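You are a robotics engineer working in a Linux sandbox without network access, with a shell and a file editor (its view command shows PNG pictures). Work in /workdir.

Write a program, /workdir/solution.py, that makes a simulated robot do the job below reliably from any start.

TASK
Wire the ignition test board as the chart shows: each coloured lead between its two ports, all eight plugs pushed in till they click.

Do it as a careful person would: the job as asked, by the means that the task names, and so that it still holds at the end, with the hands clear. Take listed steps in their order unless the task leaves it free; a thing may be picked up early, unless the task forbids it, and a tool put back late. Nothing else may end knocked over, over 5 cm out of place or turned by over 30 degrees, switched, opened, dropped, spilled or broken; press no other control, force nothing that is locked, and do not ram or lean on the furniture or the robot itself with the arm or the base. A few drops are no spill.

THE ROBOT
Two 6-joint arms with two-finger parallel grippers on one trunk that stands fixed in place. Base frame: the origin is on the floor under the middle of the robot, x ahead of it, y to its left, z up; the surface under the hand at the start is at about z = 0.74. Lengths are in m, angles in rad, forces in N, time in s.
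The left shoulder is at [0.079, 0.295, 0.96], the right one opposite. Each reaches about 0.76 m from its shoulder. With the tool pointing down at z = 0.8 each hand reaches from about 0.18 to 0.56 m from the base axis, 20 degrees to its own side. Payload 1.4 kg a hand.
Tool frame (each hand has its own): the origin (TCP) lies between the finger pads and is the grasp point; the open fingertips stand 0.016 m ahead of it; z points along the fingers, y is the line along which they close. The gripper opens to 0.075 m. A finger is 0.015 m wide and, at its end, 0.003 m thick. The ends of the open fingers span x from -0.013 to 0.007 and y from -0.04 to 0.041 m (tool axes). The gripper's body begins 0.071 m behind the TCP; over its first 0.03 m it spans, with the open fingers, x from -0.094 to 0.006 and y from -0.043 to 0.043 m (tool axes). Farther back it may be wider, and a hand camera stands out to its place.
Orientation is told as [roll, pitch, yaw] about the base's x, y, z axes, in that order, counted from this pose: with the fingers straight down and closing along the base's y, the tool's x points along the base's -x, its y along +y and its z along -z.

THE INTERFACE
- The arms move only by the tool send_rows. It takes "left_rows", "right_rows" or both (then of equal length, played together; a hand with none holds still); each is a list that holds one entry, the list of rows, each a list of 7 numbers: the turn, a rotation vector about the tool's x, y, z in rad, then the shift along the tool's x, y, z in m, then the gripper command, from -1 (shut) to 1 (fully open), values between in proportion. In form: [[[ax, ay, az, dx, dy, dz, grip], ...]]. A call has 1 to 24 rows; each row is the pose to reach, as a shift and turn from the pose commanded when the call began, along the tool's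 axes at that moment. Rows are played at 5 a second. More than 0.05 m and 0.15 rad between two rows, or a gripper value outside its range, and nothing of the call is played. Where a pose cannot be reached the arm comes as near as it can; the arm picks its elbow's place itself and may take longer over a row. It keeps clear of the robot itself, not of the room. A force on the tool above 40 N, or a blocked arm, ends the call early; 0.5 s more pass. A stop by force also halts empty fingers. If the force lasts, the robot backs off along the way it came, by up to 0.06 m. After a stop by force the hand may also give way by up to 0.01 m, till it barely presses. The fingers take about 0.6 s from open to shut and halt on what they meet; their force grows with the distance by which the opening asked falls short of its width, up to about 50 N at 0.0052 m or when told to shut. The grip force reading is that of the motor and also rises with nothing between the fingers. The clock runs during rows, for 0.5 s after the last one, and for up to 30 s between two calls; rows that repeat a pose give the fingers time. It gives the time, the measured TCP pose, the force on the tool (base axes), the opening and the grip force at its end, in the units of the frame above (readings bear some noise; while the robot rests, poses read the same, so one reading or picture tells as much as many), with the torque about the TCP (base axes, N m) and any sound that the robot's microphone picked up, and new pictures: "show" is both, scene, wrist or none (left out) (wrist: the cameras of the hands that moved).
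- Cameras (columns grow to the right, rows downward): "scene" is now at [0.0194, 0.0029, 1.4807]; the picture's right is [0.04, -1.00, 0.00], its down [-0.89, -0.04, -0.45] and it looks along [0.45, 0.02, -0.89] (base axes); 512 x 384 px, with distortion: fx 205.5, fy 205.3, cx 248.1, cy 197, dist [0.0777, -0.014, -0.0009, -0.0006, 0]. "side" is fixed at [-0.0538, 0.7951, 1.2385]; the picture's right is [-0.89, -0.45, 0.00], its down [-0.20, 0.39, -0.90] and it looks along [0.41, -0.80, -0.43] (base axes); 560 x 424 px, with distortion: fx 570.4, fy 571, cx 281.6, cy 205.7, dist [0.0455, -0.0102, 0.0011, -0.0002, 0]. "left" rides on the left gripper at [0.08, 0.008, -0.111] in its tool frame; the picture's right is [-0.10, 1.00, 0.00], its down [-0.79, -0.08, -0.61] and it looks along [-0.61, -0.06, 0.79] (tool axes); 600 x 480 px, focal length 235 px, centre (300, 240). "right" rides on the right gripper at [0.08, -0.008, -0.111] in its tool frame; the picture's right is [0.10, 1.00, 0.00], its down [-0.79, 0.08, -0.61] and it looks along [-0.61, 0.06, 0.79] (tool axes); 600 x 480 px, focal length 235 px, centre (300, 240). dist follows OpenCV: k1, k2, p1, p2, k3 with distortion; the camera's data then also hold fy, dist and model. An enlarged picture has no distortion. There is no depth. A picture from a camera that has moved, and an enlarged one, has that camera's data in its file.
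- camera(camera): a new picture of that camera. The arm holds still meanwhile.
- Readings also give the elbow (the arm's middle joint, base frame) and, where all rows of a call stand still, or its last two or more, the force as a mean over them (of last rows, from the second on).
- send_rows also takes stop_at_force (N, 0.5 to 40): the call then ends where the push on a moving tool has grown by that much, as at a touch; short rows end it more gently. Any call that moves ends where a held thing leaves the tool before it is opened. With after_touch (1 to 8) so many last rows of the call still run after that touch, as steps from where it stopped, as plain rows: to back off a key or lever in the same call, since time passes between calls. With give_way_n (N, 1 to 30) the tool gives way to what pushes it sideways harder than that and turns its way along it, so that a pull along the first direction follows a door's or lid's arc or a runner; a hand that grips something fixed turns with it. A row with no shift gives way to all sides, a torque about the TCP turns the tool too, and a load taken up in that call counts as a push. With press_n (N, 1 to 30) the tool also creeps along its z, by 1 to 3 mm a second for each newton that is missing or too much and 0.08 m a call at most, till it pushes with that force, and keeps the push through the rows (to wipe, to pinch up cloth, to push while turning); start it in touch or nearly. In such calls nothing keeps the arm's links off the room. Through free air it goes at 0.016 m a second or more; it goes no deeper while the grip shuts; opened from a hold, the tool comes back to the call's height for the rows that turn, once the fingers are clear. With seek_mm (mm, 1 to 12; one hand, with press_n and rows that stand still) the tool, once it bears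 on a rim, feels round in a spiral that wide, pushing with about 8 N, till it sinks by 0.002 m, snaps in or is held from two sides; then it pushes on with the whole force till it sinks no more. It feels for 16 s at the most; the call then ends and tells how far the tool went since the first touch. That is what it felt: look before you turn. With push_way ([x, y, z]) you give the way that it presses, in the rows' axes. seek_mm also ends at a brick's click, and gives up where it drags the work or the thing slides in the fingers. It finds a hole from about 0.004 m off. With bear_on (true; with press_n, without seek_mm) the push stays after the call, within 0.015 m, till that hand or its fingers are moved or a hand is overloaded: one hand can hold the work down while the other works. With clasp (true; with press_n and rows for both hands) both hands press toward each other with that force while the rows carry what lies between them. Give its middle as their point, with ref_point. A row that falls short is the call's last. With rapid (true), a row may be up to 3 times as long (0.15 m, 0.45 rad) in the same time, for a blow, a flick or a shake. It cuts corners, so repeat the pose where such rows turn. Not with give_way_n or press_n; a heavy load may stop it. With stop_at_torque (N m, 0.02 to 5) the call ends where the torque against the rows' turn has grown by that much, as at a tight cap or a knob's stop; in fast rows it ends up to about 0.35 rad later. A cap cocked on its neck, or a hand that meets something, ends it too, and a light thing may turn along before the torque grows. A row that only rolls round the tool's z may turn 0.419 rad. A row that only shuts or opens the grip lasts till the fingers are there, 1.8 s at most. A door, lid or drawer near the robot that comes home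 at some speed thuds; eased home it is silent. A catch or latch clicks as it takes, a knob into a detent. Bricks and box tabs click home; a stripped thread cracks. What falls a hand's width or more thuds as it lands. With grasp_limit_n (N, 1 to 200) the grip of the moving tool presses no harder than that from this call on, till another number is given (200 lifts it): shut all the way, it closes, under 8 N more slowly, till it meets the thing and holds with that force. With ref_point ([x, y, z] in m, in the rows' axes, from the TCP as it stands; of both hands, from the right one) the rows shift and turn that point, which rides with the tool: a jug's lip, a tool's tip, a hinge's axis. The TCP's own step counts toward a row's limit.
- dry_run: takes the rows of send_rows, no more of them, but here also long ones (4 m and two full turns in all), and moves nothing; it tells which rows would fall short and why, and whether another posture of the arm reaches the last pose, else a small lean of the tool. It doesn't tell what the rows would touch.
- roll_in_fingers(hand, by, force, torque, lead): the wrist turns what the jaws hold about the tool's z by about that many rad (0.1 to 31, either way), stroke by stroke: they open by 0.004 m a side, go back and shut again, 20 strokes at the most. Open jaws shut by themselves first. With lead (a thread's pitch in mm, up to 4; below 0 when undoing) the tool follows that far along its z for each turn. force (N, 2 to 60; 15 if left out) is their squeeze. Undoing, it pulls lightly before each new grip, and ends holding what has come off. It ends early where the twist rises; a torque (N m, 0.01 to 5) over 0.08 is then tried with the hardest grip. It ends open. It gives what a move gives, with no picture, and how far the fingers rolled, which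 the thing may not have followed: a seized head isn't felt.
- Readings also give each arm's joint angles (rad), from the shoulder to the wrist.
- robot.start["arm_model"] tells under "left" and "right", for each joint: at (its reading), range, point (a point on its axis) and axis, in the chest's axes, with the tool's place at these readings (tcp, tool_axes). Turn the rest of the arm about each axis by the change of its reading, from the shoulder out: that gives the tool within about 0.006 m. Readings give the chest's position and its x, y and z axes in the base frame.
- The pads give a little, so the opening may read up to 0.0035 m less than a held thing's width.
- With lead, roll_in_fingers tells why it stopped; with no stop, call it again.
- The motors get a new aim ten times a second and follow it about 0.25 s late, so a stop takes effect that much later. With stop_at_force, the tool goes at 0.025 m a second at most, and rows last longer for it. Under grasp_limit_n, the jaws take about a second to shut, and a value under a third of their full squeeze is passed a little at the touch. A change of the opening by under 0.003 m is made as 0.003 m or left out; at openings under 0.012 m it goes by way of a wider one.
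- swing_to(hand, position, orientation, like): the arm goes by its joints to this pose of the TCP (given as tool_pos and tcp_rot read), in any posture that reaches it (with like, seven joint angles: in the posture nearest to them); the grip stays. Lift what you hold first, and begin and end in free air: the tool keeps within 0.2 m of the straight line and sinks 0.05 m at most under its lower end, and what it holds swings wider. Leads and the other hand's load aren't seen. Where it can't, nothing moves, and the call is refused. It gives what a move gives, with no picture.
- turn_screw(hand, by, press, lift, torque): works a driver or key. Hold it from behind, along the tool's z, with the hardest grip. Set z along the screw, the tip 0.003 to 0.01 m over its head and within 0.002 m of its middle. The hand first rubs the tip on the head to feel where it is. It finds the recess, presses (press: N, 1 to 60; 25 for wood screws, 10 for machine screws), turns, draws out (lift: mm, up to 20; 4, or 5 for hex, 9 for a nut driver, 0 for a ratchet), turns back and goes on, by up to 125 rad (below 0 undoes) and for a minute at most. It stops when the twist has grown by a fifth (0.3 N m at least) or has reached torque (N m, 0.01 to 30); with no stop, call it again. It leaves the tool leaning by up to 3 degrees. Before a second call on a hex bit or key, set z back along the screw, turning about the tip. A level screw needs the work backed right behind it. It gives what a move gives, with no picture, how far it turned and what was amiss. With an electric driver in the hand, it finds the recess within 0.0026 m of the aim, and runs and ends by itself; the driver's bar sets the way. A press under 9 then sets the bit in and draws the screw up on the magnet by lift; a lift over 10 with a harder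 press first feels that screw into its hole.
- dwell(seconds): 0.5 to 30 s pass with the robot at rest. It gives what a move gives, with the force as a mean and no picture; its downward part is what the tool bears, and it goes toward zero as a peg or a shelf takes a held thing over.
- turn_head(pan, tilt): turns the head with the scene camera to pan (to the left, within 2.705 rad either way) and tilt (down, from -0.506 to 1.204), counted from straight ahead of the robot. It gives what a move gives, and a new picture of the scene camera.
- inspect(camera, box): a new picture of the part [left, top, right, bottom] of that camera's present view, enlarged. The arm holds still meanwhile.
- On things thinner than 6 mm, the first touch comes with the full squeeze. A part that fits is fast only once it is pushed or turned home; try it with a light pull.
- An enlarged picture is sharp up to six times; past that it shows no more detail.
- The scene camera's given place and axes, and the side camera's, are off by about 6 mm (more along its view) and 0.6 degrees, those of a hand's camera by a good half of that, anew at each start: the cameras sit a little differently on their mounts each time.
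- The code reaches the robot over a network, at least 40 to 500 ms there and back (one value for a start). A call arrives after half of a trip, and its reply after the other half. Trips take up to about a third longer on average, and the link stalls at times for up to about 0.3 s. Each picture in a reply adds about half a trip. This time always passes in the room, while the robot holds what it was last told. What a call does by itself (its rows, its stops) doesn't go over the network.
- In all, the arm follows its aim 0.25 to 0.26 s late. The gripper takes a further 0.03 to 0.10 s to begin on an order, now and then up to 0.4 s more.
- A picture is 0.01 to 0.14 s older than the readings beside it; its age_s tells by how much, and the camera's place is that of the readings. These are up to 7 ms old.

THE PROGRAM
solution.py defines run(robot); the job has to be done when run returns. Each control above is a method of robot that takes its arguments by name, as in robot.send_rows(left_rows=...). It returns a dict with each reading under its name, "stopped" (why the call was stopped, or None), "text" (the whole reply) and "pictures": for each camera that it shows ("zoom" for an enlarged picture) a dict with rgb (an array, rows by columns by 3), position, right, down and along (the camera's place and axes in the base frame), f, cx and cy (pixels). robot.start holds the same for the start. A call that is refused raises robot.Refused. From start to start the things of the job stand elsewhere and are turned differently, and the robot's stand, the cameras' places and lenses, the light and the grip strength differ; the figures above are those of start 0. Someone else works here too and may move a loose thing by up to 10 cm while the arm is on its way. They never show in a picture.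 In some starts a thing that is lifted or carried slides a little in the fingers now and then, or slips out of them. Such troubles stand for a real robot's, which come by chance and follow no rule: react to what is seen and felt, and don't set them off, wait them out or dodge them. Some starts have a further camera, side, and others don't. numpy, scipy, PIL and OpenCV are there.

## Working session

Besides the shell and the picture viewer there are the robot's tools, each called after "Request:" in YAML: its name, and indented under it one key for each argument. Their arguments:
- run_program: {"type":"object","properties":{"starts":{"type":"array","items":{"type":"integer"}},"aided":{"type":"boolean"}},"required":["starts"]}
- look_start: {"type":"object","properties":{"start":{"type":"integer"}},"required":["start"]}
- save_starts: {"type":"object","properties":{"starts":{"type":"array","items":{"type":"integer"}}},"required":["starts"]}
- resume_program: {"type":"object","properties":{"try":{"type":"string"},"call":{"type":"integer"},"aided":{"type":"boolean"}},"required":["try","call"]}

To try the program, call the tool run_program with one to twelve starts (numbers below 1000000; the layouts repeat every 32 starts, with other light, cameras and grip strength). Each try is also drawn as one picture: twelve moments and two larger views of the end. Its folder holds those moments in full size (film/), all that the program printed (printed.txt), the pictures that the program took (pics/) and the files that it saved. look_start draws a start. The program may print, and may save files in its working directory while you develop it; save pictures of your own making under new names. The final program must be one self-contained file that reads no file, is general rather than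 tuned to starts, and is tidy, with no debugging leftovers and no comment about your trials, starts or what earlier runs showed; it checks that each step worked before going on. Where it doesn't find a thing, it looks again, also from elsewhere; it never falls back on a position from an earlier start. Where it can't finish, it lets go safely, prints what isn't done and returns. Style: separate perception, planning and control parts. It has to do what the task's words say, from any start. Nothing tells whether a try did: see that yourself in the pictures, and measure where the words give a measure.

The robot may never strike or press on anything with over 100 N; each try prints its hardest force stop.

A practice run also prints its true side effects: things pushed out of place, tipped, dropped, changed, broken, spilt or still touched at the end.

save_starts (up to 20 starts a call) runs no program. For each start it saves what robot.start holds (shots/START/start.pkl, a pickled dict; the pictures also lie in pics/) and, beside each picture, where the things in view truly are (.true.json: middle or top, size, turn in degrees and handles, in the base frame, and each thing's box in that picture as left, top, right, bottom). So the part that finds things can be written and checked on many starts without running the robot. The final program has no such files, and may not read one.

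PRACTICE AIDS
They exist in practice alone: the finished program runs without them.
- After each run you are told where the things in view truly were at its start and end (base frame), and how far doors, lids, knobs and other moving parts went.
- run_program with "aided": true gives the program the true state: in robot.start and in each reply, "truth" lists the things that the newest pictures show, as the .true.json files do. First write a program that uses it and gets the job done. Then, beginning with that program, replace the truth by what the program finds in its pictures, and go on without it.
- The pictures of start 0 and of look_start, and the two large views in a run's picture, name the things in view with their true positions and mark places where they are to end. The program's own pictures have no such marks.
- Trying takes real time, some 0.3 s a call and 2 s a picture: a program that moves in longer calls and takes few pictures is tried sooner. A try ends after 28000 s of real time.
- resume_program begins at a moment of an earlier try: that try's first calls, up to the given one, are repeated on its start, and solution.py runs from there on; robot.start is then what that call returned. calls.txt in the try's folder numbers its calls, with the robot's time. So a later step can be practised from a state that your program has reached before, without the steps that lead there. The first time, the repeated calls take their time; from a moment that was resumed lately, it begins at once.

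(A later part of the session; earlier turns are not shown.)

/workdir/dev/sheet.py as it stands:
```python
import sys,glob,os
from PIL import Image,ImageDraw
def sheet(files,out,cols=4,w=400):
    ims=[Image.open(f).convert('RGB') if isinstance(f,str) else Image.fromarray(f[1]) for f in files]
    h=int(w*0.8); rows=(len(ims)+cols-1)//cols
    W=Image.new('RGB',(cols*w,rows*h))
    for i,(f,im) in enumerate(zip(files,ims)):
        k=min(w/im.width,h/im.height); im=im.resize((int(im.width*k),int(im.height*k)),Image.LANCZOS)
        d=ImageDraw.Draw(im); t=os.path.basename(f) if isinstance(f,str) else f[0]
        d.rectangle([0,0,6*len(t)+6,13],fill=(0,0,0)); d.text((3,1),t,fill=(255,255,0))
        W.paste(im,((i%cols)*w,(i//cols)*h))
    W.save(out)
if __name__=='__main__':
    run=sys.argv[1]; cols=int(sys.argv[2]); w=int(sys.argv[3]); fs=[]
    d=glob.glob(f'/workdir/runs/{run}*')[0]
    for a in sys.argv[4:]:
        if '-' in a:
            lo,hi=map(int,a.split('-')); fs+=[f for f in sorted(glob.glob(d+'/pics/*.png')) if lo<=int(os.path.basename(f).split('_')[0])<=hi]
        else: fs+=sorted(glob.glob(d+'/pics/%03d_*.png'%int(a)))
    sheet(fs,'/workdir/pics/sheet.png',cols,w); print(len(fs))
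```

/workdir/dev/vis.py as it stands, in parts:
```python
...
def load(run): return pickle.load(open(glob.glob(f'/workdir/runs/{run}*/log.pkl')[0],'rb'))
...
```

```bash
mkdir -p /workdir/src; cd /workdir/src; cat > a_head.py <<'E'
"""Wire the ignition test board as its chart shows.

The head camera reads the chart and finds the board and the leads.  One plug at a time
is then taken under the eye of a hand camera, stood upright over its port, steered into
the hole by the board's printing and pushed straight down till it clicks.
"""
import copy
from collections import namedtuple

import cv2
import numpy as np
from scipy.optimize import least_squares
from scipy.spatial.transform import Rotation

MM = 0.001
UP = np.array([0.0, 0.0, 1.0])
TABLE_Z = 0.74

# The board's own frame: origin in the mouth of port 3, x to its back, y to its left.
PORT_Y = {"A": 0.2235, "B": 0.1853, "C": 0.147, "1": 0.076, "2": 0.038, "3": 0.0,
          "4": -0.038, "5": -0.076, "D": -0.145, "E": -0.222}
PORT_HEIGHT, PLATE_HEIGHT = 0.040, 0.014
PLATE_FRONT, PLATE_BACK, PLATE_SIDE, BLOCK_FRONT = -0.040, 0.178, 0.27, -0.017
LETTER_X, LABEL_X = 0.021, -0.0275
LABEL_Y = (0.205, 0.185, 0.160, 0.062, 0.035, 0.005, -0.03, -0.06, -0.147, -0.208, -0.234)

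# A plug's pin, body and cable boot as (distance ahead of the body's face, radius).
PIN_LENGTH, BODY_LENGTH, BODY_RADIUS = 0.014, 0.0237, 0.006
PLUG_PARTS = [np.array(part) * MM for part in (
    [(0, 1.75), (12, 1.75), (13.4, 1.15), (14, 0.4)],
    [(-26.8, 3.7), (-25.8, 5.1), (-23.7, 6), (-0.8, 6), (0, 5.3)],
    [(-34, 2.9), (-26.8, 3.7)])]
COLOURS = ("red", "white", "yellow", "green")


class Setback(Exception):
    """A step did not work out; the job may try it again."""


# ======================================================================================
# Geometry
# ======================================================================================

def unit(v):
    v = np.asarray(v, float)
    return v / np.maximum(np.linalg.norm(v, axis=-1, keepdims=True), 1e-12)


def turn(rotation_vector):
    return cv2.Rodrigues(np.array(rotation_vector, float))[0]


def turn_vector(rotation):
    return Rotation.from_matrix(rotation).as_rotvec()


def pose(rotation, position):
    result = np.eye(4)
    result[:3, :3], result[:3, 3] = rotation, position
    return result


def inverse(frame):
    return pose(frame[:3, :3].T, -frame[:3, :3].T @ frame[:3, 3])


def apply(frame, points):
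    return np.asarray(points, float) @ frame[:3, :3].T + frame[:3, 3]


def shifted(frame, shift):
    return pose(frame[:3, :3], frame[:3, 3] + shift)


def twist(change, pivot):
    """The motion that turns by change[:3] about the pivot and shifts by change[3:]."""
    rotation = turn(change[:3])
    return pose(rotation, pivot + change[3:6] - rotation @ pivot)


def across(axis):
    """Two unit vectors square to the axis and to each other."""
    first = unit(np.cross(axis, np.eye(3)[np.argmin(np.abs(axis))]))
    return first, np.cross(axis, first)


def grid(xs, ys, z=0.0):
    x, y = np.meshgrid(xs, ys, indexing="ij")
    return np.stack([x, y, np.full_like(x, z)], -1)


def ramp(value, low, high):
    return np.clip((value - low) / (high - low), 0, 1)


class Plug(namedtuple("Plug", "face axis")):
    """Where a plug's body ends and its pin begins, and the way the pin points."""

    def at(self, ahead):
        return self.face + ahead * self.axis

    @property
    def tip(self):
        return self.at(PIN_LENGTH)

    @property
    def middle(self):
        return self.at(-BODY_LENGTH / 2)

    def moved(self, frame):
        return Plug(apply(frame, self.face), self.axis @ frame[:3, :3].T)


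E
cat > b_board.py <<'E'
# ======================================================================================
# Perception
# ======================================================================================

class View:
    """A picture and the camera that took it."""

    def __init__(self, picture):
        axes = np.c_[picture["right"], picture["down"], picture["along"]]
        self.pose = pose(Rotation.from_matrix(axes).as_matrix(), picture["position"])
        self.rgb = np.asarray(picture["rgb"], np.float32)
        self.grey = self.rgb.mean(-1)
        self.size = np.array(self.grey.shape[::-1])
        self.focal = np.array([picture["f"], picture.get("fy") or picture["f"]], float)
        self.centre = np.array([picture["cx"], picture["cy"]], float)
        self.distortion = picture.get("dist")

    @property
    def eye(self):
        return self.pose[:3, 3]

    def moved(self, frame):
        view = copy.copy(self)
        view.pose = frame @ self.pose
        return view

    def depth(self, points):
        return (points - self.eye) @ self.pose[:3, 2]

    def pixels_per_metre(self, point):
        return self.focal[0] / max(self.depth(point), 0.03)

    def project(self, points):
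        local = (points - self.eye) @ self.pose[:3, :3]
        flat = local[..., :2] / np.maximum(local[..., 2:], 1e-3)
        if self.distortion is not None:
            k1, k2, p1, p2, k3 = self.distortion
            x, y = flat[..., :1], flat[..., 1:]
            r2 = np.minimum(x * x + y * y, 4.0)
            flat = flat * (1 + r2 * (k1 + r2 * (k2 + r2 * k3))) + np.concatenate(
                [2 * p1 * x * y + p2 * (r2 + 2 * x * x), p1 * (r2 + 2 * y * y) + 2 * p2 * x * y], -1)
        return flat * self.focal + self.centre

    def ray(self, pixel):
        return unit(self.pose[:3, :3] @ np.r_[(pixel - self.centre) / self.focal, 1.0])

    def on_level(self, pixel, z):
        ray = self.ray(pixel)
        return self.eye + ray * (z - self.eye[2]) / ray[2]

    def border(self, point):
        """How many pixels inside the picture a point shows."""
        pixel = self.project(point)
        return min(*pixel, *(self.size - pixel))

    def sample(self, image, points, quality=cv2.INTER_LINEAR):
        """The image's values at a two-dimensional array of points; zero outside it."""
        pixels = np.clip(self.project(points) - 0.5, -9, 9999).astype(np.float32)
        return cv2.remap(image, pixels[..., 0], pixels[..., 1], quality)

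    def box(self, points, most=6.0):
        """The part of the picture to enlarge so that it shows all these points."""
        pixels = self.project(np.reshape(points, (-1, 3)))
        low, high = pixels.min(0), pixels.max(0)
        size = self.size * np.clip(((high - low) / self.size).max(), 1 / most, 1)
        corner = np.clip((low + high - size) / 2, 0, self.size - size)
        return [float(v) for v in (*corner, *(corner + size))]


def best_index(scores):
    return np.array(np.unravel_index(np.argmax(scores), scores.shape))


def summit(scores):
    """The best score's place as (column, row), between pixels; None at the edge."""
    row, col = best_index(scores)
    if not (0 < row < scores.shape[0] - 1 and 0 < col < scores.shape[1] - 1):
        return None
    w = scores[row - 1:row + 2, col - 1:col + 2].astype(float)
    mixed = (w[2, 2] + w[0, 0] - w[0, 2] - w[2, 0]) / 4
    curve = np.array([[w[1, 2] + w[1, 0] - 2 * w[1, 1], mixed],
                      [mixed, w[2, 1] + w[0, 1] - 2 * w[1, 1]]])
    if np.linalg.det(curve) <= 0:
        return None
    slope = np.array([w[1, 2] - w[1, 0], w[2, 1] - w[0, 1]]) / 2
    return np.array([col, row]) - np.clip(np.linalg.solve(curve, slope), -1, 1)


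# ---- The board -----------------------------------------------------------------------

def board_frame(x, y, yaw):
    return pose(turn(yaw * UP), [x, y, TABLE_Z + PORT_HEIGHT])


def spot_board(view):
    """The board's rough frame, from its black unit on its pale plate; None if unseen."""
    step = 4 * MM
    xs, ys = np.arange(0.15, 0.95, step), np.arange(-0.7, 0.7, step)
    local = grid(np.arange(-0.085, 0.17, step), np.arange(-0.26, 0.26, step))
    model = np.where(local[..., 0] < PLATE_FRONT - 0.008, 0.4, 1.0).astype(np.float32)
    model[(np.abs(local[..., 0] - 0.038) < 0.057) & (np.abs(local[..., 1]) < 0.094)] = 0
    best_score, best = 0.6, None
    for yaw in np.radians(np.arange(-30, 31, 3)):
        plan = grid(xs, ys, TABLE_Z + PORT_HEIGHT - 0.01) @ turn(yaw * UP).T
        scores = cv2.matchTemplate(view.sample(view.grey, plan), model, cv2.TM_CCOEFF_NORMED)
        if scores.max() > best_score:
            origin = plan[tuple(best_index(scores))] - turn(yaw * UP) @ local[0, 0]
            best_score, best = scores.max(), board_frame(*origin[:2], yaw)
    return best


def hole_scores(view, frame, name, reach, step):
    """How much each place round a port's nominal one looks like its open hole."""
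    radius = np.linalg.norm(grid(*[np.arange(-12, 13) * step] * 2), axis=-1)
    model = ramp(radius, 1.5 * MM, 2.6 * MM)
    if name.isdigit():
        model = model * (1 - ramp(radius, 2.6 * MM, 3.7 * MM))
    offsets = np.arange(-reach - 12, reach + 13) * step
    image = view.sample(view.grey, apply(frame, grid(offsets, PORT_Y[name] + offsets)), cv2.INTER_CUBIC)
    return cv2.matchTemplate(image, model.astype(np.float32), cv2.TM_CCOEFF_NORMED)


def clearest(views, point):
    return max(views, key=lambda view: view.border(point))


def find_holes(views, frame):
    """For each port whose hole is seen, the view that shows it and its pixel there."""
    step, reach, slack = 0.5 * MM, 70, 20
    owner = {name: clearest(views, apply(frame, [0, y, 0])) for name, y in PORT_Y.items()}
    scores = {name: hole_scores(owner[name], frame, name, reach, step) for name in PORT_Y}
    spread = {name: cv2.dilate(s, np.ones((7, 19))) for name, s in scores.items()}
    options = []
    for slant in np.radians(np.arange(-2.4, 2.5, 0.6)):
        skew = {name: int(round(slant * y / step)) for name, y in PORT_Y.items()}
        total = sum(np.roll(spread[name], -skew[name], 0) for name in PORT_Y)[slack:-slack, slack:-slack]
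        options.append((total.max(), best_index(total) + slack, skew))
    _, (row, col), skew = max(options, key=lambda option: option[0])
    holes = {}
    for name, y in PORT_Y.items():
        top, left = max(row + skew[name] - 7, 0), col - 13
        window = scores[name][top:top + 15, left:left + 27]
        peak = summit(window)
        if peak is not None and window.max() > 0.6:
            offset = (peak[::-1] + (top, left) - reach) * step
            holes[name] = owner[name], owner[name].project(apply(frame, [offset[0], y + offset[1], 0]))
    return holes


Landmark = namedtuple("Landmark", "middle corners image")


class Board:
    """The test board: its place, its ports and the look of its printing."""

    def __init__(self, views, rough):
        holes = find_holes(views, rough)
        if len(holes) < len(PORT_Y):
            raise Setback("the board's ports were not all seen")
        eye = views[0].eye

        def misfit(x):
            error, frame = twist(x[3:], eye), board_frame(*x[:3])
            misses = [view.moved(error).project(apply(frame, [0, PORT_Y[name], 0])) - pixel
                      for name, (view, pixel) in holes.items()]
            return np.r_[np.ravel(misses) / 0.4, x[3:6] / 0.008, x[6:] / 0.007]

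        fit = least_squares(misfit, np.r_[rough[:2, 3], turn_vector(rough[:3, :3])[2], np.zeros(6)])
        if np.abs(fit.fun).max() > 5:
            raise Setback("the board's ports do not line up")
        self.frame = board_frame(*fit.x[:3])
        self.scene_error = twist(fit.x[3:], eye)
        self.top = self.frame[2, 3]
        self.ports = {name: view.moved(self.scene_error).on_level(pixel, self.top)
                      for name, (view, pixel) in holes.items()}
        views = [view.moved(self.scene_error) for view in views]
        patches = [(0, y, 0, 0.008, 0.010) for y in PORT_Y.values()]
        patches += [(LETTER_X, y, 0, 0.0115, 0.014) for y in PORT_Y.values()]
        patches += [(LABEL_X, y, PLATE_HEIGHT - PORT_HEIGHT, 0.0095, 0.017) for y in LABEL_Y]
        self.landmarks = [self._landmark(views, *patch) for patch in patches]

    def _landmark(self, views, x, y, z, half_x, half_y):
        xs, ys = (np.linspace(-half, half, int(half / (0.15 * MM))) for half in (half_x, half_y))
        points = self.point(grid(x + xs, y + ys, z))
        view = clearest(views, self.point([x, y, z]))
        return Landmark(self.point([x, y, z]), points[[0, 0, -1, -1], [0, -1, -1, 0]],
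                        view.sample(view.grey, points, cv2.INTER_CUBIC))

    def point(self, local):
        return apply(self.frame, local)

    def local(self, points):
        return apply(inverse(self.frame), points)

    def ground(self, points):
        """The height of the table, the plate or the port blocks under these points."""
        x, y, _ = np.moveaxis(self.local(points), -1, 0)
        on_plate = (x > PLATE_FRONT) & (x < PLATE_BACK) & (np.abs(y) < PLATE_SIDE)
        blocks = (np.abs(y) < 0.094) & (x < 0.093)
        for port_y in PORT_Y.values():
            blocks = blocks | ((np.abs(y - port_y) < 0.021) & (x < 0.034))
        return TABLE_Z + np.where(blocks & (x > BLOCK_FRONT), PORT_HEIGHT, on_plate * PLATE_HEIGHT)


def landmark_scores(view, landmark, reach):
    """Correlation of a landmark with the view, for shifts up to reach; None if unseen."""
    corners = view.project(landmark.corners) - 0.5
    if view.depth(landmark.corners).min() < 0.04 or cv2.contourArea(corners.astype(np.float32)) < 50:
        return None
    low, high = np.floor(corners.min(0)).astype(int), np.ceil(corners.max(0)).astype(int) + 1
    first, last = np.maximum(low - reach, 0), np.minimum(high + reach, view.size)
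    if (last - first < high - low + 2).any():
        return None
    rows, cols = landmark.image.shape
    warp = cv2.getPerspectiveTransform(
        np.float32([[0, 0], [cols - 1, 0], [cols - 1, rows - 1], [0, rows - 1]]),
        np.float32((corners - low + 0.5) * 3 - 0.5))
    size = tuple(int(v) for v in high - low)
    model, inside = (
        cv2.resize(cv2.warpPerspective(image, warp, (3 * size[0], 3 * size[1]), borderMode=mode),
                   size, interpolation=cv2.INTER_AREA)
        for image, mode in ((landmark.image, cv2.BORDER_REPLICATE),
                            (np.ones_like(landmark.image), cv2.BORDER_CONSTANT)))
    inside = (inside > 0.9).astype(np.float32)
    count = inside.sum()
    if count < 30:
        return None
    model = (model - (model * inside).sum() / count) * inside
    image = view.grey[first[1]:last[1], first[0]:last[0]]
    image = image - image.mean()
    total, squares = (cv2.matchTemplate(v, inside, cv2.TM_CCORR) for v in (image, image * image))
    contrast = np.sqrt(np.maximum(squares - total ** 2 / count, 0) + 9 * count)
    found = cv2.matchTemplate(image, model / np.linalg.norm(model), cv2.TM_CCORR) / contrast
    scores = np.zeros((2 * reach + 1, 2 * reach + 1), np.float32)
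    left, top = first - low + reach
    scores[top:top + found.shape[0], left:left + found.shape[1]] = found
    return scores


def common_shift(view, board, reach):
    """The small turn of the camera that best brings the landmarks onto the picture."""
    maps = [landmark_scores(view, landmark, reach) for landmark in board.landmarks]
    votes = [cv2.dilate(ramp(m, 0.55, 1), np.ones((13, 13))) for m in maps if m is not None]
    if not votes:
        return np.zeros(3)
    down, right = (best_index(cv2.GaussianBlur(sum(votes), (0, 0), 3)) - reach) / view.focal[0]
    return view.pose[:3, :3] @ np.array([down, -right, 0]) * 0.8


def register(view, board, rough):
    """The motion that puts a hand camera where the board shows it to be, or None."""
    change = np.zeros(6)
    if rough:
        change[:3] = common_shift(view, board, 56)
    stages = [(22, 4.0), (12, 2.0)] * rough + [(9, 1.2), (4, 0.6), (3, 0.4)]
    for reach, spread in stages:
        placed, points, pixels = view.moved(twist(change, view.eye)), [], []
        for landmark in board.landmarks:
            scores = landmark_scores(placed, landmark, reach)
            peak = None if scores is None or scores.max() < 0.65 else summit(scores)
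            if peak is not None:
                points.append(landmark.middle)
                pixels.append(placed.project(landmark.middle) + peak - reach)
        if len(points) < 4:
            return None
        points, pixels = np.array(points), np.array(pixels)

        def misses(x):
            return view.moved(twist(x, view.eye)).project(points) - pixels

        for scale in (3 * spread, 1.5 * spread, spread):
            weights = 1 / scale / (1 + (misses(change) ** 2).sum(1, keepdims=True) / (2 * scale) ** 2)
            change = least_squares(
                lambda x: np.r_[(misses(x) * weights).ravel(), x[:3] / 0.06, x[3:] / 0.012],
                change, method="lm").x
    agreeing = (np.linalg.norm(misses(change), axis=1) < 1.0).sum()
    if agreeing < max(6, 0.6 * len(points)) or np.linalg.norm(change[3:]) > 0.05:
        return None
    return twist(change, view.eye)


# ---- Colours and the chart -----------------------------------------------------------

def colour_map(rgb, colour):
    """From 0 to 1, how much each pixel looks like a lead of this colour."""
    r, g, b = np.moveaxis(cv2.GaussianBlur(rgb, (0, 0), 0.7), -1, 0)
    if colour == "red":
        return ramp((r - np.maximum(g, b)) / (r + 20), 0.2, 0.42) * ramp((g - b) / (r + 20), 0.3, 0.18)
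    if colour == "green":
        return ramp((g - np.maximum(r, b)) / (g + 20), 0.04, 0.2)
    if colour == "yellow":
        return ramp((np.minimum(r, g) - b) / (g + 20), 0.3, 0.52) * ramp(g / (r + 1), 0.6, 0.72)
    mat = (b > 1.2 * r) & (b > g) & (b > 35)
    level = np.median(g[mat]) if mat.mean() > 0.03 else 0.5 * np.percentile(g, 95)
    least, most = np.minimum(np.minimum(r, g), b), np.maximum(np.maximum(r, g), b)
    return ramp(least / level, 1.1, 1.55) * ramp(least / (most + 1), 0.62, 0.76)


def square_chart(view):
    """The wiring diagram seen square on, with its black box at a fixed place."""
    dark = (view.grey < 0.42 * np.percentile(view.grey, 85)).astype(np.uint8)
    outlines, _ = cv2.findContours(dark, cv2.RETR_EXTERNAL, cv2.CHAIN_APPROX_SIMPLE)
    solid = cv2.morphologyEx(cv2.drawContours(dark, outlines, -1, 1, -1), cv2.MORPH_OPEN, np.ones((7, 7)))
    for outline in cv2.findContours(solid, cv2.RETR_LIST, cv2.CHAIN_APPROX_NONE)[0]:
        hull = cv2.convexHull(outline)[:, 0]
        left, top, width, height = cv2.boundingRect(hull)
        if min(left, top, *(view.size - (left + width, top + height))) < 3:
            continue
        if width < view.size[0] / 8 or not 1.1 < width / height < 2.6:
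            continue
        corners = [hull[np.argmax(hull @ way)] for way in ([-1, -1], [1, -1], [1, 1], [-1, 1])]
        warp = cv2.getPerspectiveTransform(np.float32(corners),
                                           np.float32([[220, 0], [420, 0], [420, 150], [220, 150]]))
        yield cv2.warpPerspective(view.rgb, warp, (640, 200), flags=cv2.INTER_CUBIC)


def port_columns(chart):
    """The columns of the diagram's large port letters, from left to right."""
    grey = chart.mean(-1)
    ink = grey < 0.55 * np.percentile(grey, 80)
    ink[:, 224:416] = ~ink[:, 224:416]
    ink[:, 212:224] = ink[:, 416:426] = False
    _, _, stats, _ = cv2.connectedComponentsWithStats(ink[48:120].astype(np.uint8))
    return sorted(left + width // 2 for left, top, width, height, _ in stats[1:]
                  if top > 0 and top + height < 72 and height > 32 and 14 < width < 45)


def wire_colour(strip):
    """The colour of the drawn wire that runs down through this strip, or None."""
    for colour in ("red", "yellow", "green"):
        if colour_map(strip, colour).mean() > 0.08:
            return colour
    shade = strip.mean((0, 2))
    return "white" if shade.min() < 0.85 * np.median(shade) else None


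def read_chart(view):
    """For each wired port, the colour that the chart gives it."""
    for chart in square_chart(view):
        columns = port_columns(chart)
        if len(columns) == len(PORT_Y):
            wires = {name: wire_colour(chart[162:182, max(col - 17, 0):col + 18])
                     for name, col in zip(PORT_Y, columns)}
            if all(list(wires.values()).count(colour) == 2 for colour in COLOURS):
                return {name: colour for name, colour in wires.items() if colour}
    raise Setback("the chart could not be read")


E
cd /workdir/dev; cat > u1.py <<'E'
import pickle,glob,time,sys
src=''.join(open(f).read() for f in sorted(glob.glob('/workdir/src/[ab]_*.py'))); exec(src)
from sheet import sheet
np.set_printoptions(precision=4,suppress=True,linewidth=200)
out=[]
for d in sorted(glob.glob('../runs/014_*')):
    log=pickle.load(open(d+'/log.pkl','rb'))
    V=lambda tag:[View(list(e['r']['pictures'].values())[0]) for e in log if e['tag']==tag]
    t=time.time(); rough=spot_board(V('head')[0]); t1=time.time()-t
    b=Board(V('board'),rough); t2=time.time()-t
    print(d[12:],rough[:2,3],b.frame[:2,3],np.degrees(turn_vector(b.frame[:3,:3])[2]).round(2),round(t1,2),round(t2,2),np.array([b.local(p)[:2]-[0,PORT_Y[n]] for n,p in b.ports.items()]).T.ravel().round(5)*1e3)
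    for c in square_chart(V('chart')[0]): out.append((d[12:],np.clip(c,0,255).astype(np.uint8))); print(port_columns(c))
    try: print(read_chart(V('chart')[0]))
    except Setback as e: print(e)
sheet(out,'../pics/sheet.png',4,400)
E
python3 u1.py
```

```text
start12 [0.515 0.068] [0.5295 0.0695] 0.19 0.17 0.23 [-0.01 -0.04 -0.    0.03  0.03  0.04 -0.04  0.03 -0.03 -0.   -0.16 -0.02  0.18  0.07  0.03 -0.01 -0.05 -0.07 -0.01  0.04]
[]
[np.int32(241), np.int32(280), np.int32(319), np.int32(360), np.int32(400), np.int32(474), np.int32(557)]
the chart could not be read
start19 [0.519 0.012] [0.5328 0.0192] 0.03 0.14 0.19 [-0.02 -0.03  0.   -0.01  0.01  0.05  0.    0.03 -0.02 -0.02 -0.19 -0.06  0.19  0.11  0.05  0.02 -0.05 -0.06 -0.02  0.01]
[np.int32(87), np.int32(127), np.int32(166), np.int32(241), np.int32(279), np.int32(319), np.int32(359), np.int32(399), np.int32(471), np.int32(552)]
{'A': 'red', 'C': 'white', '1': 'white', '2': 'red', '4': 'yellow', '5': 'green', 'D': 'green', 'E': 'yellow'}
start2 [0.523 0.076] [0.5254 0.0747] -0.03 0.14 0.18 [-0.03 -0.01  0.   -0.    0.02 -0.    0.05  0.05 -0.05 -0.03 -0.12  0.    0.2   0.05  0.   -0.05 -0.08 -0.06 -0.    0.06]
[np.int32(127), np.int32(166), np.int32(241), np.int32(280), np.int32(320), np.int32(360), np.int32(400), np.int32(472), np.int32(553)]
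the chart could not be read
start23 [0.527 0.116] [0.5381 0.121 ] 0.31 0.12 0.17 [-0.01 -0.   -0.01  0.01 -0.03 -0.01  0.02  0.05 -0.02 -0.   -0.15 -0.05  0.19  0.09  0.02 -0.03 -0.03 -0.06 -0.02  0.03]
[np.int32(89), np.int32(128), np.int32(167), np.int32(241), np.int32(280), np.int32(319), np.int32(359), np.int32(400), np.int32(474), np.int32(556)]
{'A': 'red', 'C': 'white', '1': 'white', '2': 'red', '4': 'yellow', '5': 'green', 'D': 'green', 'E': 'yellow'}
start25 [ 0.531 -0.084] [ 0.5455 -0.0838] 0.09 0.15 0.21 [-0.03 -0.01 -0.02  0.02  0.05 -0.03  0.02  0.05 -0.02 -0.03 -0.13 -0.04  0.18  0.05  0.03 -0.01 -0.05 -0.05  0.01  0.03]
[np.int32(86), np.int32(127), np.int32(166), np.int32(241), np.int32(280), np.int32(320), np.int32(360), np.int32(400), np.int32(553)]
the chart could not be read
start6 [ 0.475 -0.032] [ 0.4854 -0.034 ] 0.15 0.14 0.19 [-0.03  0.01  0.01  0.    0.01 -0.01  0.02  0.05 -0.06 -0.   -0.13 -0.02  0.21  0.07  0.04 -0.09 -0.1  -0.09 -0.01  0.11]
[np.int32(88), np.int32(241), np.int32(280), np.int32(320), np.int32(360), np.int32(399), np.int32(471), np.int32(551)]
the chart could not be read
start8 [0.423 0.052] [0.4312 0.057 ] -0.32 0.13 0.18 [-0.04  0.01 -0.01  0.01  0.03  0.02 -0.    0.02 -0.03 -0.   -0.15 -0.06  0.22  0.06  0.04 -0.03 -0.03 -0.06 -0.02  0.03]
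[np.int32(249), np.int32(297), np.int32(339)]
the chart could not be read
start9 [ 0.523 -0.024] [ 0.5231 -0.0236] 0.06 0.12 0.18 [-0.03 -0.    0.01  0.01  0.02  0.04 -0.    0.01 -0.04 -0.   -0.13  0.01  0.21  0.05 -0.02 -0.02 -0.06 -0.09 -0.02  0.07]
[np.int32(89), np.int32(128), np.int32(167), np.int32(240), np.int32(279), np.int32(319), np.int32(359), np.int32(399), np.int32(472), np.int32(554)]
{'A': 'red', 'C': 'white', '1': 'white', '2': 'red', '4': 'yellow', '5': 'green', 'D': 'green', 'E': 'yellow'}
```

View /workdir/pics/sheet.png

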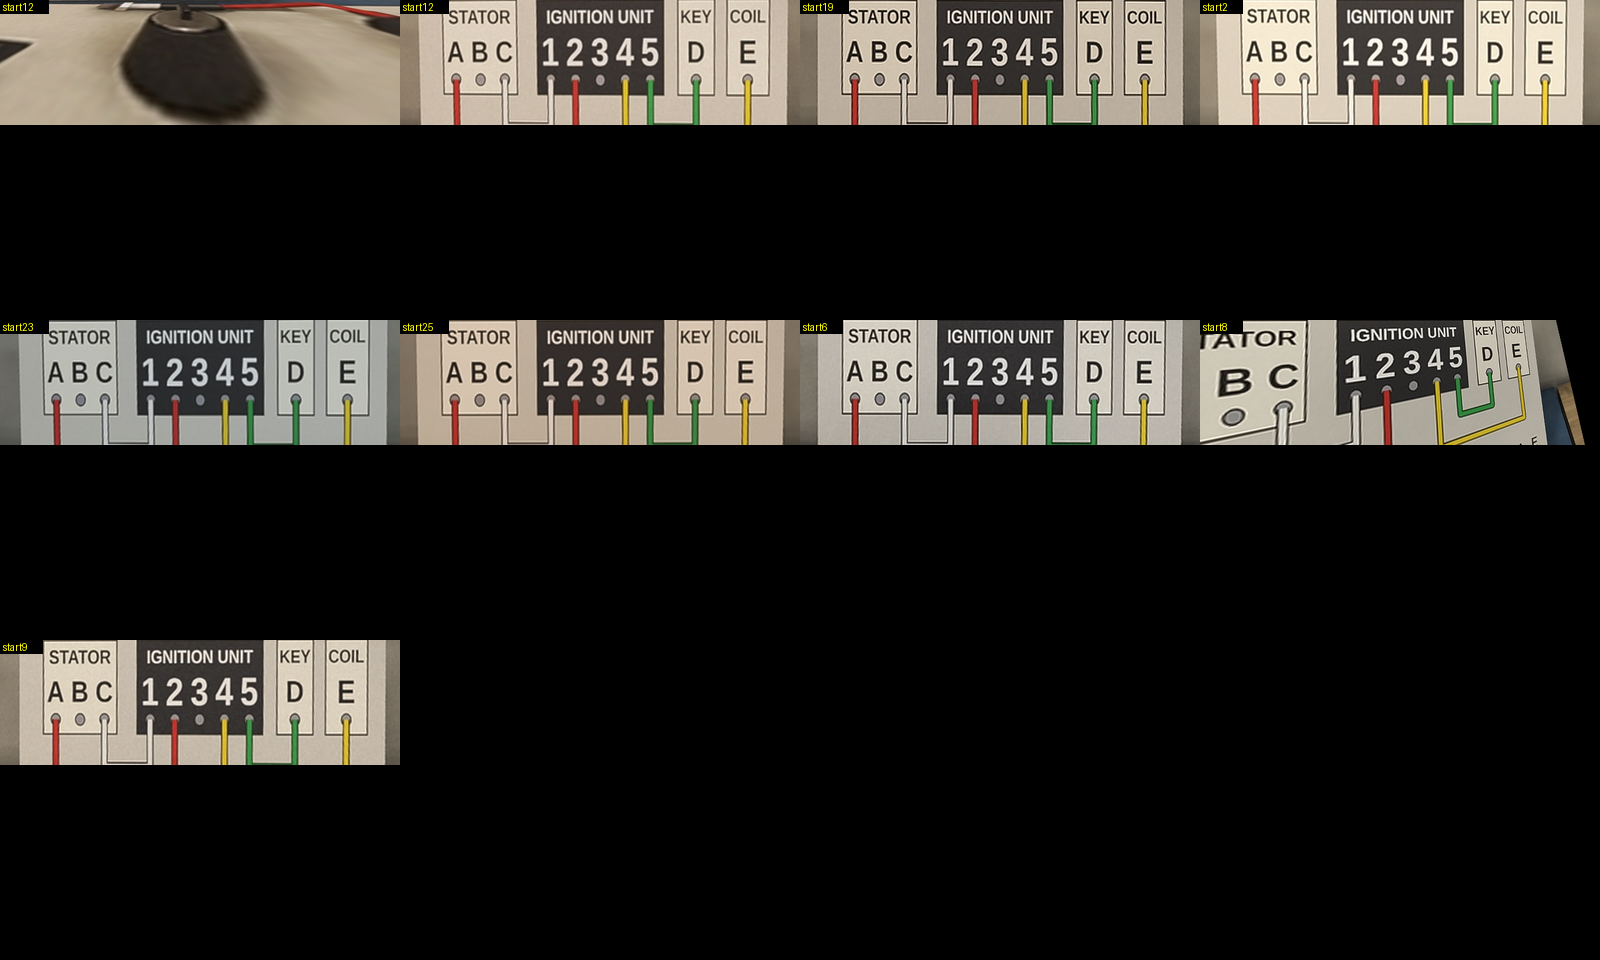

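```bash
cd /workdir/src; python3 - <<'E'
s=open('b_board.py').read()
a=s.index('    dark = (view.grey < 0.42'); b=s.index('        hull = cv2.convexHull(outline)')
s=s[:a]+'''    light = view.rgb.max(-1)
    dark = (light < 0.48 * np.percentile(light, 85)).astype(np.uint8)
    solid = cv2.morphologyEx(cv2.morphologyEx(dark, cv2.MORPH_OPEN, np.ones((3, 3))),
                             cv2.MORPH_CLOSE, np.ones((5, 5)))
    for outline in cv2.findContours(solid, cv2.RETR_LIST, cv2.CHAIN_APPROX_NONE)[0]:
'''+s[b:]
s=s.replace("height > 32 and 14 < width < 45","height > 25 and 12 < width < 45")
s=s.replace("    _, _, stats, _ = cv2.connectedComponentsWithStats(ink[48:120].astype(np.uint8))\n","    strokes = cv2.morphologyEx(ink[48:120].astype(np.uint8), cv2.MORPH_OPEN, np.ones((3, 3)))\n    _, _, stats, _ = cv2.connectedComponentsWithStats(strokes)\n")
open('b_board.py','w').write(s)
E
cat > c_plug.py <<'E'
# ---- Plugs ---------------------------------------------------------------------------

# Probes round a plug's outline, in mm: ahead of its face, to the side, and beyond the
# rim that shows when it is seen aslant.  Those inside should bear its colour.
PROBES_INSIDE = np.array(
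    [(s, t, 0) for s in (-1.5, -6, -12, -18, -22.5) for t in (-4.8, -2.4, 0, 2.4, 4.8)]
    + [(-1.2, t, 4.5) for t in (-2.5, 2.5)] + [(s, 0, 0) for s in (-27, -30, -33, -36, -39, -42)])
PROBES_OUTSIDE = np.array(
    [(s, t, 0) for s in (-2, -7, -12, -17, -22) for t in (-7.3, 7.3)]
    + [(s, t, 5.5) for s in (1.4, 4) for t in (-3.5, 3.5)] + [(s, 0, 6) for s in (17, 20)]
    + [(s, t, -3) for s in (-29, -35) for t in (-5.5, 5.5)])
PLAN_STEP = 0.7 * MM


def pointing(heading, dip):
    return np.stack([np.cos(dip) * np.cos(heading), np.cos(dip) * np.sin(heading), -np.sin(dip)], -1)


def resting_height(dip):
    """The height of a plug's middle when it lies on its body or leans on its pin."""
    half = BODY_LENGTH / 2
    return np.maximum(BODY_RADIUS * np.cos(dip) + half * np.abs(np.sin(dip)), (half + PIN_LENGTH) * np.sin(dip))


def colour_scores(view, tint, middles, axes):
    """How well plugs with these middles and axes cover the coloured pixels, up to 1."""
    rays = unit(middles - view.eye)
    sideways = unit(np.cross(axes, rays))
    beyond = np.cross(rays, sideways) * np.abs((axes * rays).sum(1, keepdims=True))
    ways = np.stack([axes, sideways, beyond], 1) * MM
    faces = (middles + axes * BODY_LENGTH / 2)[:, None]
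    inside, outside = (view.sample(tint, faces + probes @ ways).mean(1)
                       for probes in (PROBES_INSIDE, PROBES_OUTSIDE))
    return inside - outside


def match_colour(view, tint, middle, spread, distance_cost, headings, dips):
    """The plug near this middle that best explains the coloured pixels, and its score.

    spread holds the uncertainty across and along the line of sight; distance_cost(middles,
    dips) tells what speaks against a place.
    """
    tint = cv2.GaussianBlur(tint, (0, 0), max(0.5, 0.6 * MM * view.pixels_per_metre(middle)))
    ray = unit(middle - view.eye)
    ways = np.array([*across(ray), ray])

    def rate(trials):
        middles = middle + trials[:, :3] @ ways
        scores = colour_scores(view, tint, middles, pointing(trials[:, 3], trials[:, 4]))
        return scores - distance_cost(middles, trials[:, 4]) - 0.2 * ramp(-trials[:, 4], 0.05, 0.5)

    random = np.random.default_rng(0)
    trials = np.c_[random.normal(size=(4000, 3)) * (spread[0], spread[0], spread[1]),
                   random.uniform(*headings, 4000), random.uniform(*dips, 4000)]
    jitter = np.array([1.5 * MM, 1.5 * MM, spread[1] / 2, 0.15, 0.2])
    for _ in range(12):
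        elite = trials[np.argsort(-rate(trials))[:25]]
        trials = np.r_[elite, np.repeat(elite, 16, 0) + random.normal(size=(400, 5)) * jitter]
        jitter *= 0.8
    best = elite[:1]
    axis = pointing(*best[0, 3:])
    return Plug(middle + best[0, :3] @ ways + axis * BODY_LENGTH / 2, axis), rate(best)[0]


def thick_spots(mask):
    """The cells in the middle of each blob that is about as thick as a plug's body."""
    depth = cv2.distanceTransform(mask, cv2.DIST_L2, 5) * PLAN_STEP
    count, labels, stats, middles = cv2.connectedComponentsWithStats((depth > 3.9 * MM).astype(np.uint8))
    return [np.round(middles[k, ::-1]).astype(int) for k in range(1, count)
            if 4 < stats[k, cv2.CC_STAT_AREA] and depth[labels == k].max() < 11 * MM]


Sighting = namedtuple("Sighting", "plug score strand")


def find_plugs(views, board, colour, plan):
    """The plugs of a colour that lie within this plan of the table, the likeliest first.

    Plugs joined by a stretch of cable that nothing covers have the same strand.
    """
    tints = [colour_map(view.rgb, colour) for view in views]
    mask = (np.max([view.sample(tint, plan) for view, tint in zip(views, tints)], 0) > 0.5).astype(np.uint8)
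    if colour == "white":
        mask[board.ground(plan) > TABLE_Z] = 0
    strands = cv2.connectedComponents(mask)[1]
    sightings = []
    for cell in thick_spots(mask):
        spot = plan[tuple(cell)]
        view = clearest(views, spot)
        middle = view.on_level(view.project(spot), board.ground(spot) + 0.011)

        def afloat(middles, dips):
            lift = middles[:, 2] - board.ground(middles) - resting_height(dips)
            return 0.05 * np.log1p((lift / 0.004) ** 2) + 0.02 * np.abs(dips)

        plug, score = match_colour(view, tints[views.index(view)], middle, (1.5 * MM, 6 * MM),
                                   afloat, (-np.pi, np.pi), (-0.1, 1.3))
        if score > 0.45:
            sightings.append(Sighting(plug, score, strands[tuple(cell)]))
    sightings.sort(key=lambda s: -s.score)
    return [s for k, s in enumerate(sightings)
            if all(np.linalg.norm(s.plug.middle - t.plug.middle) > 0.015 for t in sightings[:k])]


def plug_outline(view, plug, held):
    """Points on the plug's outline in this view, their normals in the picture and weights."""
    angles = np.linspace(0, 2 * np.pi, 72, endpoint=False)[:, None]
    first, second = across(plug.axis)
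    ring = np.cos(angles) * first + np.sin(angles) * second
    hulls = []
    for part in PLUG_PARTS:
        points = (plug.at(part[:, :1])[:, None] + part[:, 1, None, None] * ring).reshape(-1, 3)
        pixels = view.project(points).astype(np.float32)
        order = cv2.convexHull(pixels, clockwise=False, returnPoints=False)[:, 0]
        hulls.append((points[np.r_[order, order[0]]], pixels[np.r_[order, order[0]]]))
    gap = max(0.7 * MM * view.pixels_per_metre(plug.face), 1.0)
    outline = []
    for k, (points, pixels) in enumerate(hulls):
        length = np.r_[0, np.cumsum(np.linalg.norm(np.diff(pixels, axis=0), axis=1))]
        stations = np.arange(0, length[-1], gap)

        def along(values, ahead=0.0):
            return np.stack([np.interp((stations + ahead) % length[-1], length, v) for v in values.T], -1)

        free = np.ones(len(stations), bool)
        for _, other in hulls[:k] + hulls[k + 1:]:
            free &= [cv2.pointPolygonTest(other, (float(u), float(v)), True) < -gap / 2 for u, v in along(pixels)]
        normals = unit(along(pixels, 0.3 * gap) - along(pixels, -0.3 * gap)) @ [[0, -1], [1, 0]]
        outline.append((along(points)[free], normals[free], np.full(free.sum(), 0.6 if k == 0 else 1.0)))
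    points, normals, weights = (np.concatenate(values) for values in zip(*outline))
    if held:
        offsets = points - plug.face
        aside = np.abs(offsets @ unit(np.cross(plug.axis, plug.face - view.eye)))
        weights = weights * ((offsets @ plug.axis > -6 * MM) | (aside < 4.2 * MM))
    return points[weights > 0], normals[weights > 0], weights[weights > 0]


def nearest_edges(image, pixels, normals, reach):
    """Along each normal, the offset of the clearest edge within reach, and its contrast."""
    offsets = np.arange(-reach - 1, reach + 1.01, 0.5)
    probes = (pixels[:, None] + offsets[:, None] * normals[:, None] - 0.5).astype(np.float32)
    values = cv2.remap(image, probes[..., 0], probes[..., 1], cv2.INTER_LINEAR, borderMode=cv2.BORDER_REPLICATE)
    contrast, offsets = np.linalg.norm(values[:, 2:] - values[:, :-2], axis=-1), offsets[1:-1]
    before, here, after = contrast[:, :-2], contrast[:, 1:-1], contrast[:, 2:]
    merit = here * np.exp(-0.5 * (offsets[1:-1] / reach) ** 2) * (here >= before) * (here >= after)
    best = np.arange(len(pixels)), merit.argmax(1)
    bend = np.minimum(before[best] - 2 * here[best] + after[best], -1e-6)
    between = np.clip(0.5 * (before[best] - after[best]) / bend, -1, 1)
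    return offsets[1:-1][best[1]] + 0.5 * between, here[best] * (merit[best] > 0)


def match_edges(view, plug, doubts, held=False, reaches=(2.0, 1.2, 0.7, 0.4, 0.3)):
    """Fit the plug's outline to the picture's edges; also gives the share that lies on one.

    doubts(plug) tells, in standard deviations, how far a fit is from what else is known.
    """
    image = cv2.GaussianBlur(view.rgb, (0, 0), 0.9)
    for reach in reaches:
        start, scale = plug, view.pixels_per_metre(plug.face) * MM
        points, normals, weights = plug_outline(view, start, held)
        pixels = view.project(points)
        offsets, contrast = nearest_edges(image, pixels, normals, max(reach * scale, 2.0))
        edges = pixels + offsets[:, None] * normals
        weights = weights * ramp(contrast, 2.5, 12) * ((pixels > 3) & (pixels < view.size - 3)).all(1)
        ways, floor = np.array(across(start.axis)), 0.08 + 0.3 / scale

        def motion(x):
            return twist(np.r_[x[:2] @ ways, x[2:]], start.face)

        def misses(x):
            return ((view.project(apply(motion(x), points)) - edges) * normals).sum(1) / scale

        def misfit(x, trust):
            return np.r_[misses(x) * trust, doubts(start.moved(motion(x)))]

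        change = np.zeros(5)
        for k in range(6):
            spread = max(reach / 2 / 1.5 ** k, floor)
            trust = weights / (1 + (misses(change) / spread) ** 2) / (2 * spread)
            now = misfit(change, trust)
            slopes = np.stack([(misfit(change + h, trust) - now) / 1e-6 for h in np.eye(5) * 1e-6], 1)
            change = change - np.linalg.lstsq(slopes, now, rcond=None)[0]
        plug = start.moved(motion(change))
    return plug, np.mean((np.abs(misses(change)) < 2 * floor) & (weights > 0.15))


def measure_plug(view, colour, guess, spread, slack):
    """The plug near a guess in a hand camera's enlarged picture, or None.

    spread is the guess's uncertainty across and along the line of sight, slack in angle.
    """
    ray = unit(guess.middle - view.eye)
    heading, dip = np.arctan2(guess.axis[1], guess.axis[0]), np.arcsin(-guess.axis[2])
    swing = min(slack / max(np.cos(dip), 0.1), np.pi)

    def astray(middles, _):
        return 0.03 * np.log1p(((middles - guess.middle) @ ray / spread[1]) ** 2)

    def doubts(plug):
        return np.r_[(plug.middle - guess.middle) @ ray / spread[1], (plug.axis - guess.axis) / slack,
                     (plug.middle - guess.middle) / 0.05]

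    found, score = match_colour(view, colour_map(view.rgb, colour), guess.middle, spread, astray,
                                (heading - swing, heading + swing), (dip - slack, dip + slack))
    if score < 0.35:
        found = guess
    flat = unit(found.axis - ray * (found.axis @ ray))
    axes = [found.axis] + [unit(flat + ray * (guess.axis @ ray + lean)) for lean in (-slack / 2, slack / 2)]
    fits = [match_edges(view, Plug(found.middle + axis * BODY_LENGTH / 2, axis), doubts) for axis in axes]
    plug, share = max(fits, key=lambda fit: fit[1])
    return plug if share > (0.4 if score > 0.35 else 0.6) else None


E
cd /workdir/dev; cat > u2.py <<'E'
import pickle,glob,time,sys
src=''.join(open(f).read() for f in sorted(glob.glob('/workdir/src/[abc]_*.py'))); exec(src)
np.set_printoptions(precision=1,suppress=True,linewidth=200)
for d in sorted(glob.glob('../runs/014_*')):
    log=pickle.load(open(d+'/log.pkl','rb'))
    V=lambda tag:[View(list(e['r']['pictures'].values())[0]) for e in log if e['tag']==tag]
    b=Board(V('board'),spot_board(V('head')[0]))
    try: w=''.join(k+v[0] for k,v in read_chart(V('chart')[0]).items())
    except Setback as e: w=e
    vs=[v.moved(b.scene_error) for v in V('leads')]
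    plan=b.point(grid(np.arange(-.26,.03,PLAN_STEP),np.arange(-.33,.33,PLAN_STEP),-0.033))
    T=[t for t in log[-1]['r']['truth'] if 'plug' in t['name']]
    true=np.round((b.frame[:3,3]-[.4335,.065,.78])/.05)*.05+[.4335,.065,.78]
    t0=time.time(); s=''
    for c in COLOURS:
        for g in find_plugs(vs,b,c,plan):
            p=b.local(g.plug.at(-.006))+true; e=min((np.array(t['centre'])-p for t in T if t['name'].startswith(c)),key=np.linalg.norm)
            s+=f"{c[0]}{g.strand} {g.score:.2f} e{np.linalg.norm(e)*1e3:.1f} d{np.degrees(np.arcsin(-g.plug.axis[2])):.0f} | "
    print(d[12:],w,round(time.time()-t0,1),s)
E
python3 u2.py
```

```text
start12 ArCw1w2r4y5gDgEy 0.5 r1 0.94 e1.1 d6 | r2 0.94 e0.6 d-0 | w1 0.96 e0.7 d4 | w1 0.95 e0.4 d1 | y1 0.90 e0.5 d1 | y1 0.89 e0.6 d1 | y1 0.73 e26.3 d56 | y1 0.68 e24.7 d57 | g1 0.91 e1.4 d4 | g1 0.90 e1.0 d5 | 
start19 ArCw1w2r4y5gDgEy 0.4 r1 0.95 e1.1 d6 | r1 0.94 e1.1 d2 | w3 0.97 e0.5 d6 | w3 0.97 e0.3 d2 | y1 0.95 e0.8 d6 | y1 0.94 e0.9 d4 | g1 0.92 e1.2 d7 | g1 0.92 e1.0 d3 | 
start2 ArCw1w2r4y5gDgEy 0.4 r2 0.96 e1.0 d-1 | r1 0.93 e1.2 d10 | w4 0.97 e1.5 d0 | w1 0.97 e1.1 d9 | y1 0.95 e0.6 d1 | y1 0.95 e2.4 d22 | g1 0.91 e1.1 d4 | g1 0.91 e1.2 d2 | 
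start23 ArCw1w2r4y5gDgEy 0.4 r1 0.96 e1.2 d10 | r1 0.96 e0.4 d0 | w5 0.97 e0.2 d0 | w3 0.97 e1.5 d15 | y1 0.96 e0.4 d1 | y1 0.96 e4.6 d30 | g1 0.95 e0.6 d3 | g1 0.95 e1.8 d13 | 
start25 ArCw1w2r4y5gDgEy 0.4 r2 0.94 e0.4 d2 | r1 0.94 e0.9 d0 | w1 0.97 e0.3 d3 | w1 0.97 e0.8 d0 | y1 0.95 e1.4 d9 | y1 0.95 e0.8 d-1 | g1 0.90 e0.7 d1 | g1 0.89 e1.3 d4 | 
start6 the chart could not be read 0.4 r2 0.96 e0.3 d1 | r1 0.96 e0.6 d1 | w2 0.97 e1.1 d1 | w2 0.96 e0.4 d1 | y2 0.96 e0.6 d2 | y1 0.95 e1.3 d9 | g1 0.95 e0.6 d0 | g1 0.94 e1.3 d10 | 
start8 ArCw1w2r4y5gDgEy 0.4 r2 0.97 e0.6 d2 | r1 0.96 e0.7 d-0 | w1 0.97 e0.2 d-0 | w1 0.97 e1.0 d1 | y1 0.96 e1.2 d9 | y1 0.96 e0.2 d0 | g1 0.94 e1.2 d6 | g1 0.94 e1.2 d4 | 
start9 ArCw1w2r4y5gDgEy 0.4 r1 0.95 e0.6 d-0 | r1 0.94 e0.8 d2 | w3 0.97 e0.8 d-0 | w3 0.96 e1.9 d19 | y2 0.96 e1.4 d8 | y1 0.95 e0.9 d0 | g1 0.91 e0.7 d2 | g1 0.91 e1.6 d6 | 
```

```bash
cd /workdir/dev; cat > u3.py <<'E'
import pickle,glob,time,sys
src=''.join(open(f).read() for f in sorted(glob.glob('/workdir/src/[ab]_*.py'))); exec(src)
np.set_printoptions(precision=2,suppress=True,linewidth=200)
for d in sorted(glob.glob('../runs/014_*')):
    log=pickle.load(open(d+'/log.pkl','rb'))
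    V=lambda tag:[View(list(e['r']['pictures'].values())[0]) for e in log if e['tag']==tag]
    for c in square_chart(V('chart')[0]):
        cols=port_columns(c); r=[]
        for col in cols:
            s=c[162:182,col-17:col+18].mean((0,2)); r.append(s.min()/np.median(s))
        print(d[12:],np.array(cols),np.array(r))
E
python3 u3.py
```

```text
start12 [ 90 129 167 241 280 319 359 399 472 554] [0.38 0.99 0.54 0.55 0.37 0.99 0.46 0.34 0.34 0.41]
start19 [ 87 127 166 241 279 319 359 399 471 552] [0.2  1.   0.29 0.32 0.2  0.99 0.26 0.13 0.18 0.17]
start2 [ 88 128 167 242 280 321 360 400 472 552] [0.33 1.   0.49 0.47 0.32 1.   0.37 0.33 0.33 0.36]
start23 [ 84 126 165 242 281 321 361 400 471 550] [0.33 1.   0.54 0.5  0.34 1.   0.37 0.34 0.32 0.44]
start25 [ 87 127 166 241 280 320 360 399 472 552] [0.34 1.   0.49 0.48 0.34 1.   0.33 0.29 0.3  0.39]
start6 [ 90 129 168 241 279 319 359 399 472 553 625] [0.23 0.99 0.32 0.32 0.2  0.99 0.2  0.23 0.25 0.29 0.89]
start8 [ 87 127 166 241 280 320 360 399 471 552] [0.23 1.   0.29 0.31 0.14 0.99 0.22 0.13 0.13 0.22]
start9 [ 90 129 168 241 280 319 359 399 472 554] [0.35 0.99 0.51 0.45 0.36 0.99 0.4  0.32 0.31 0.37]
```

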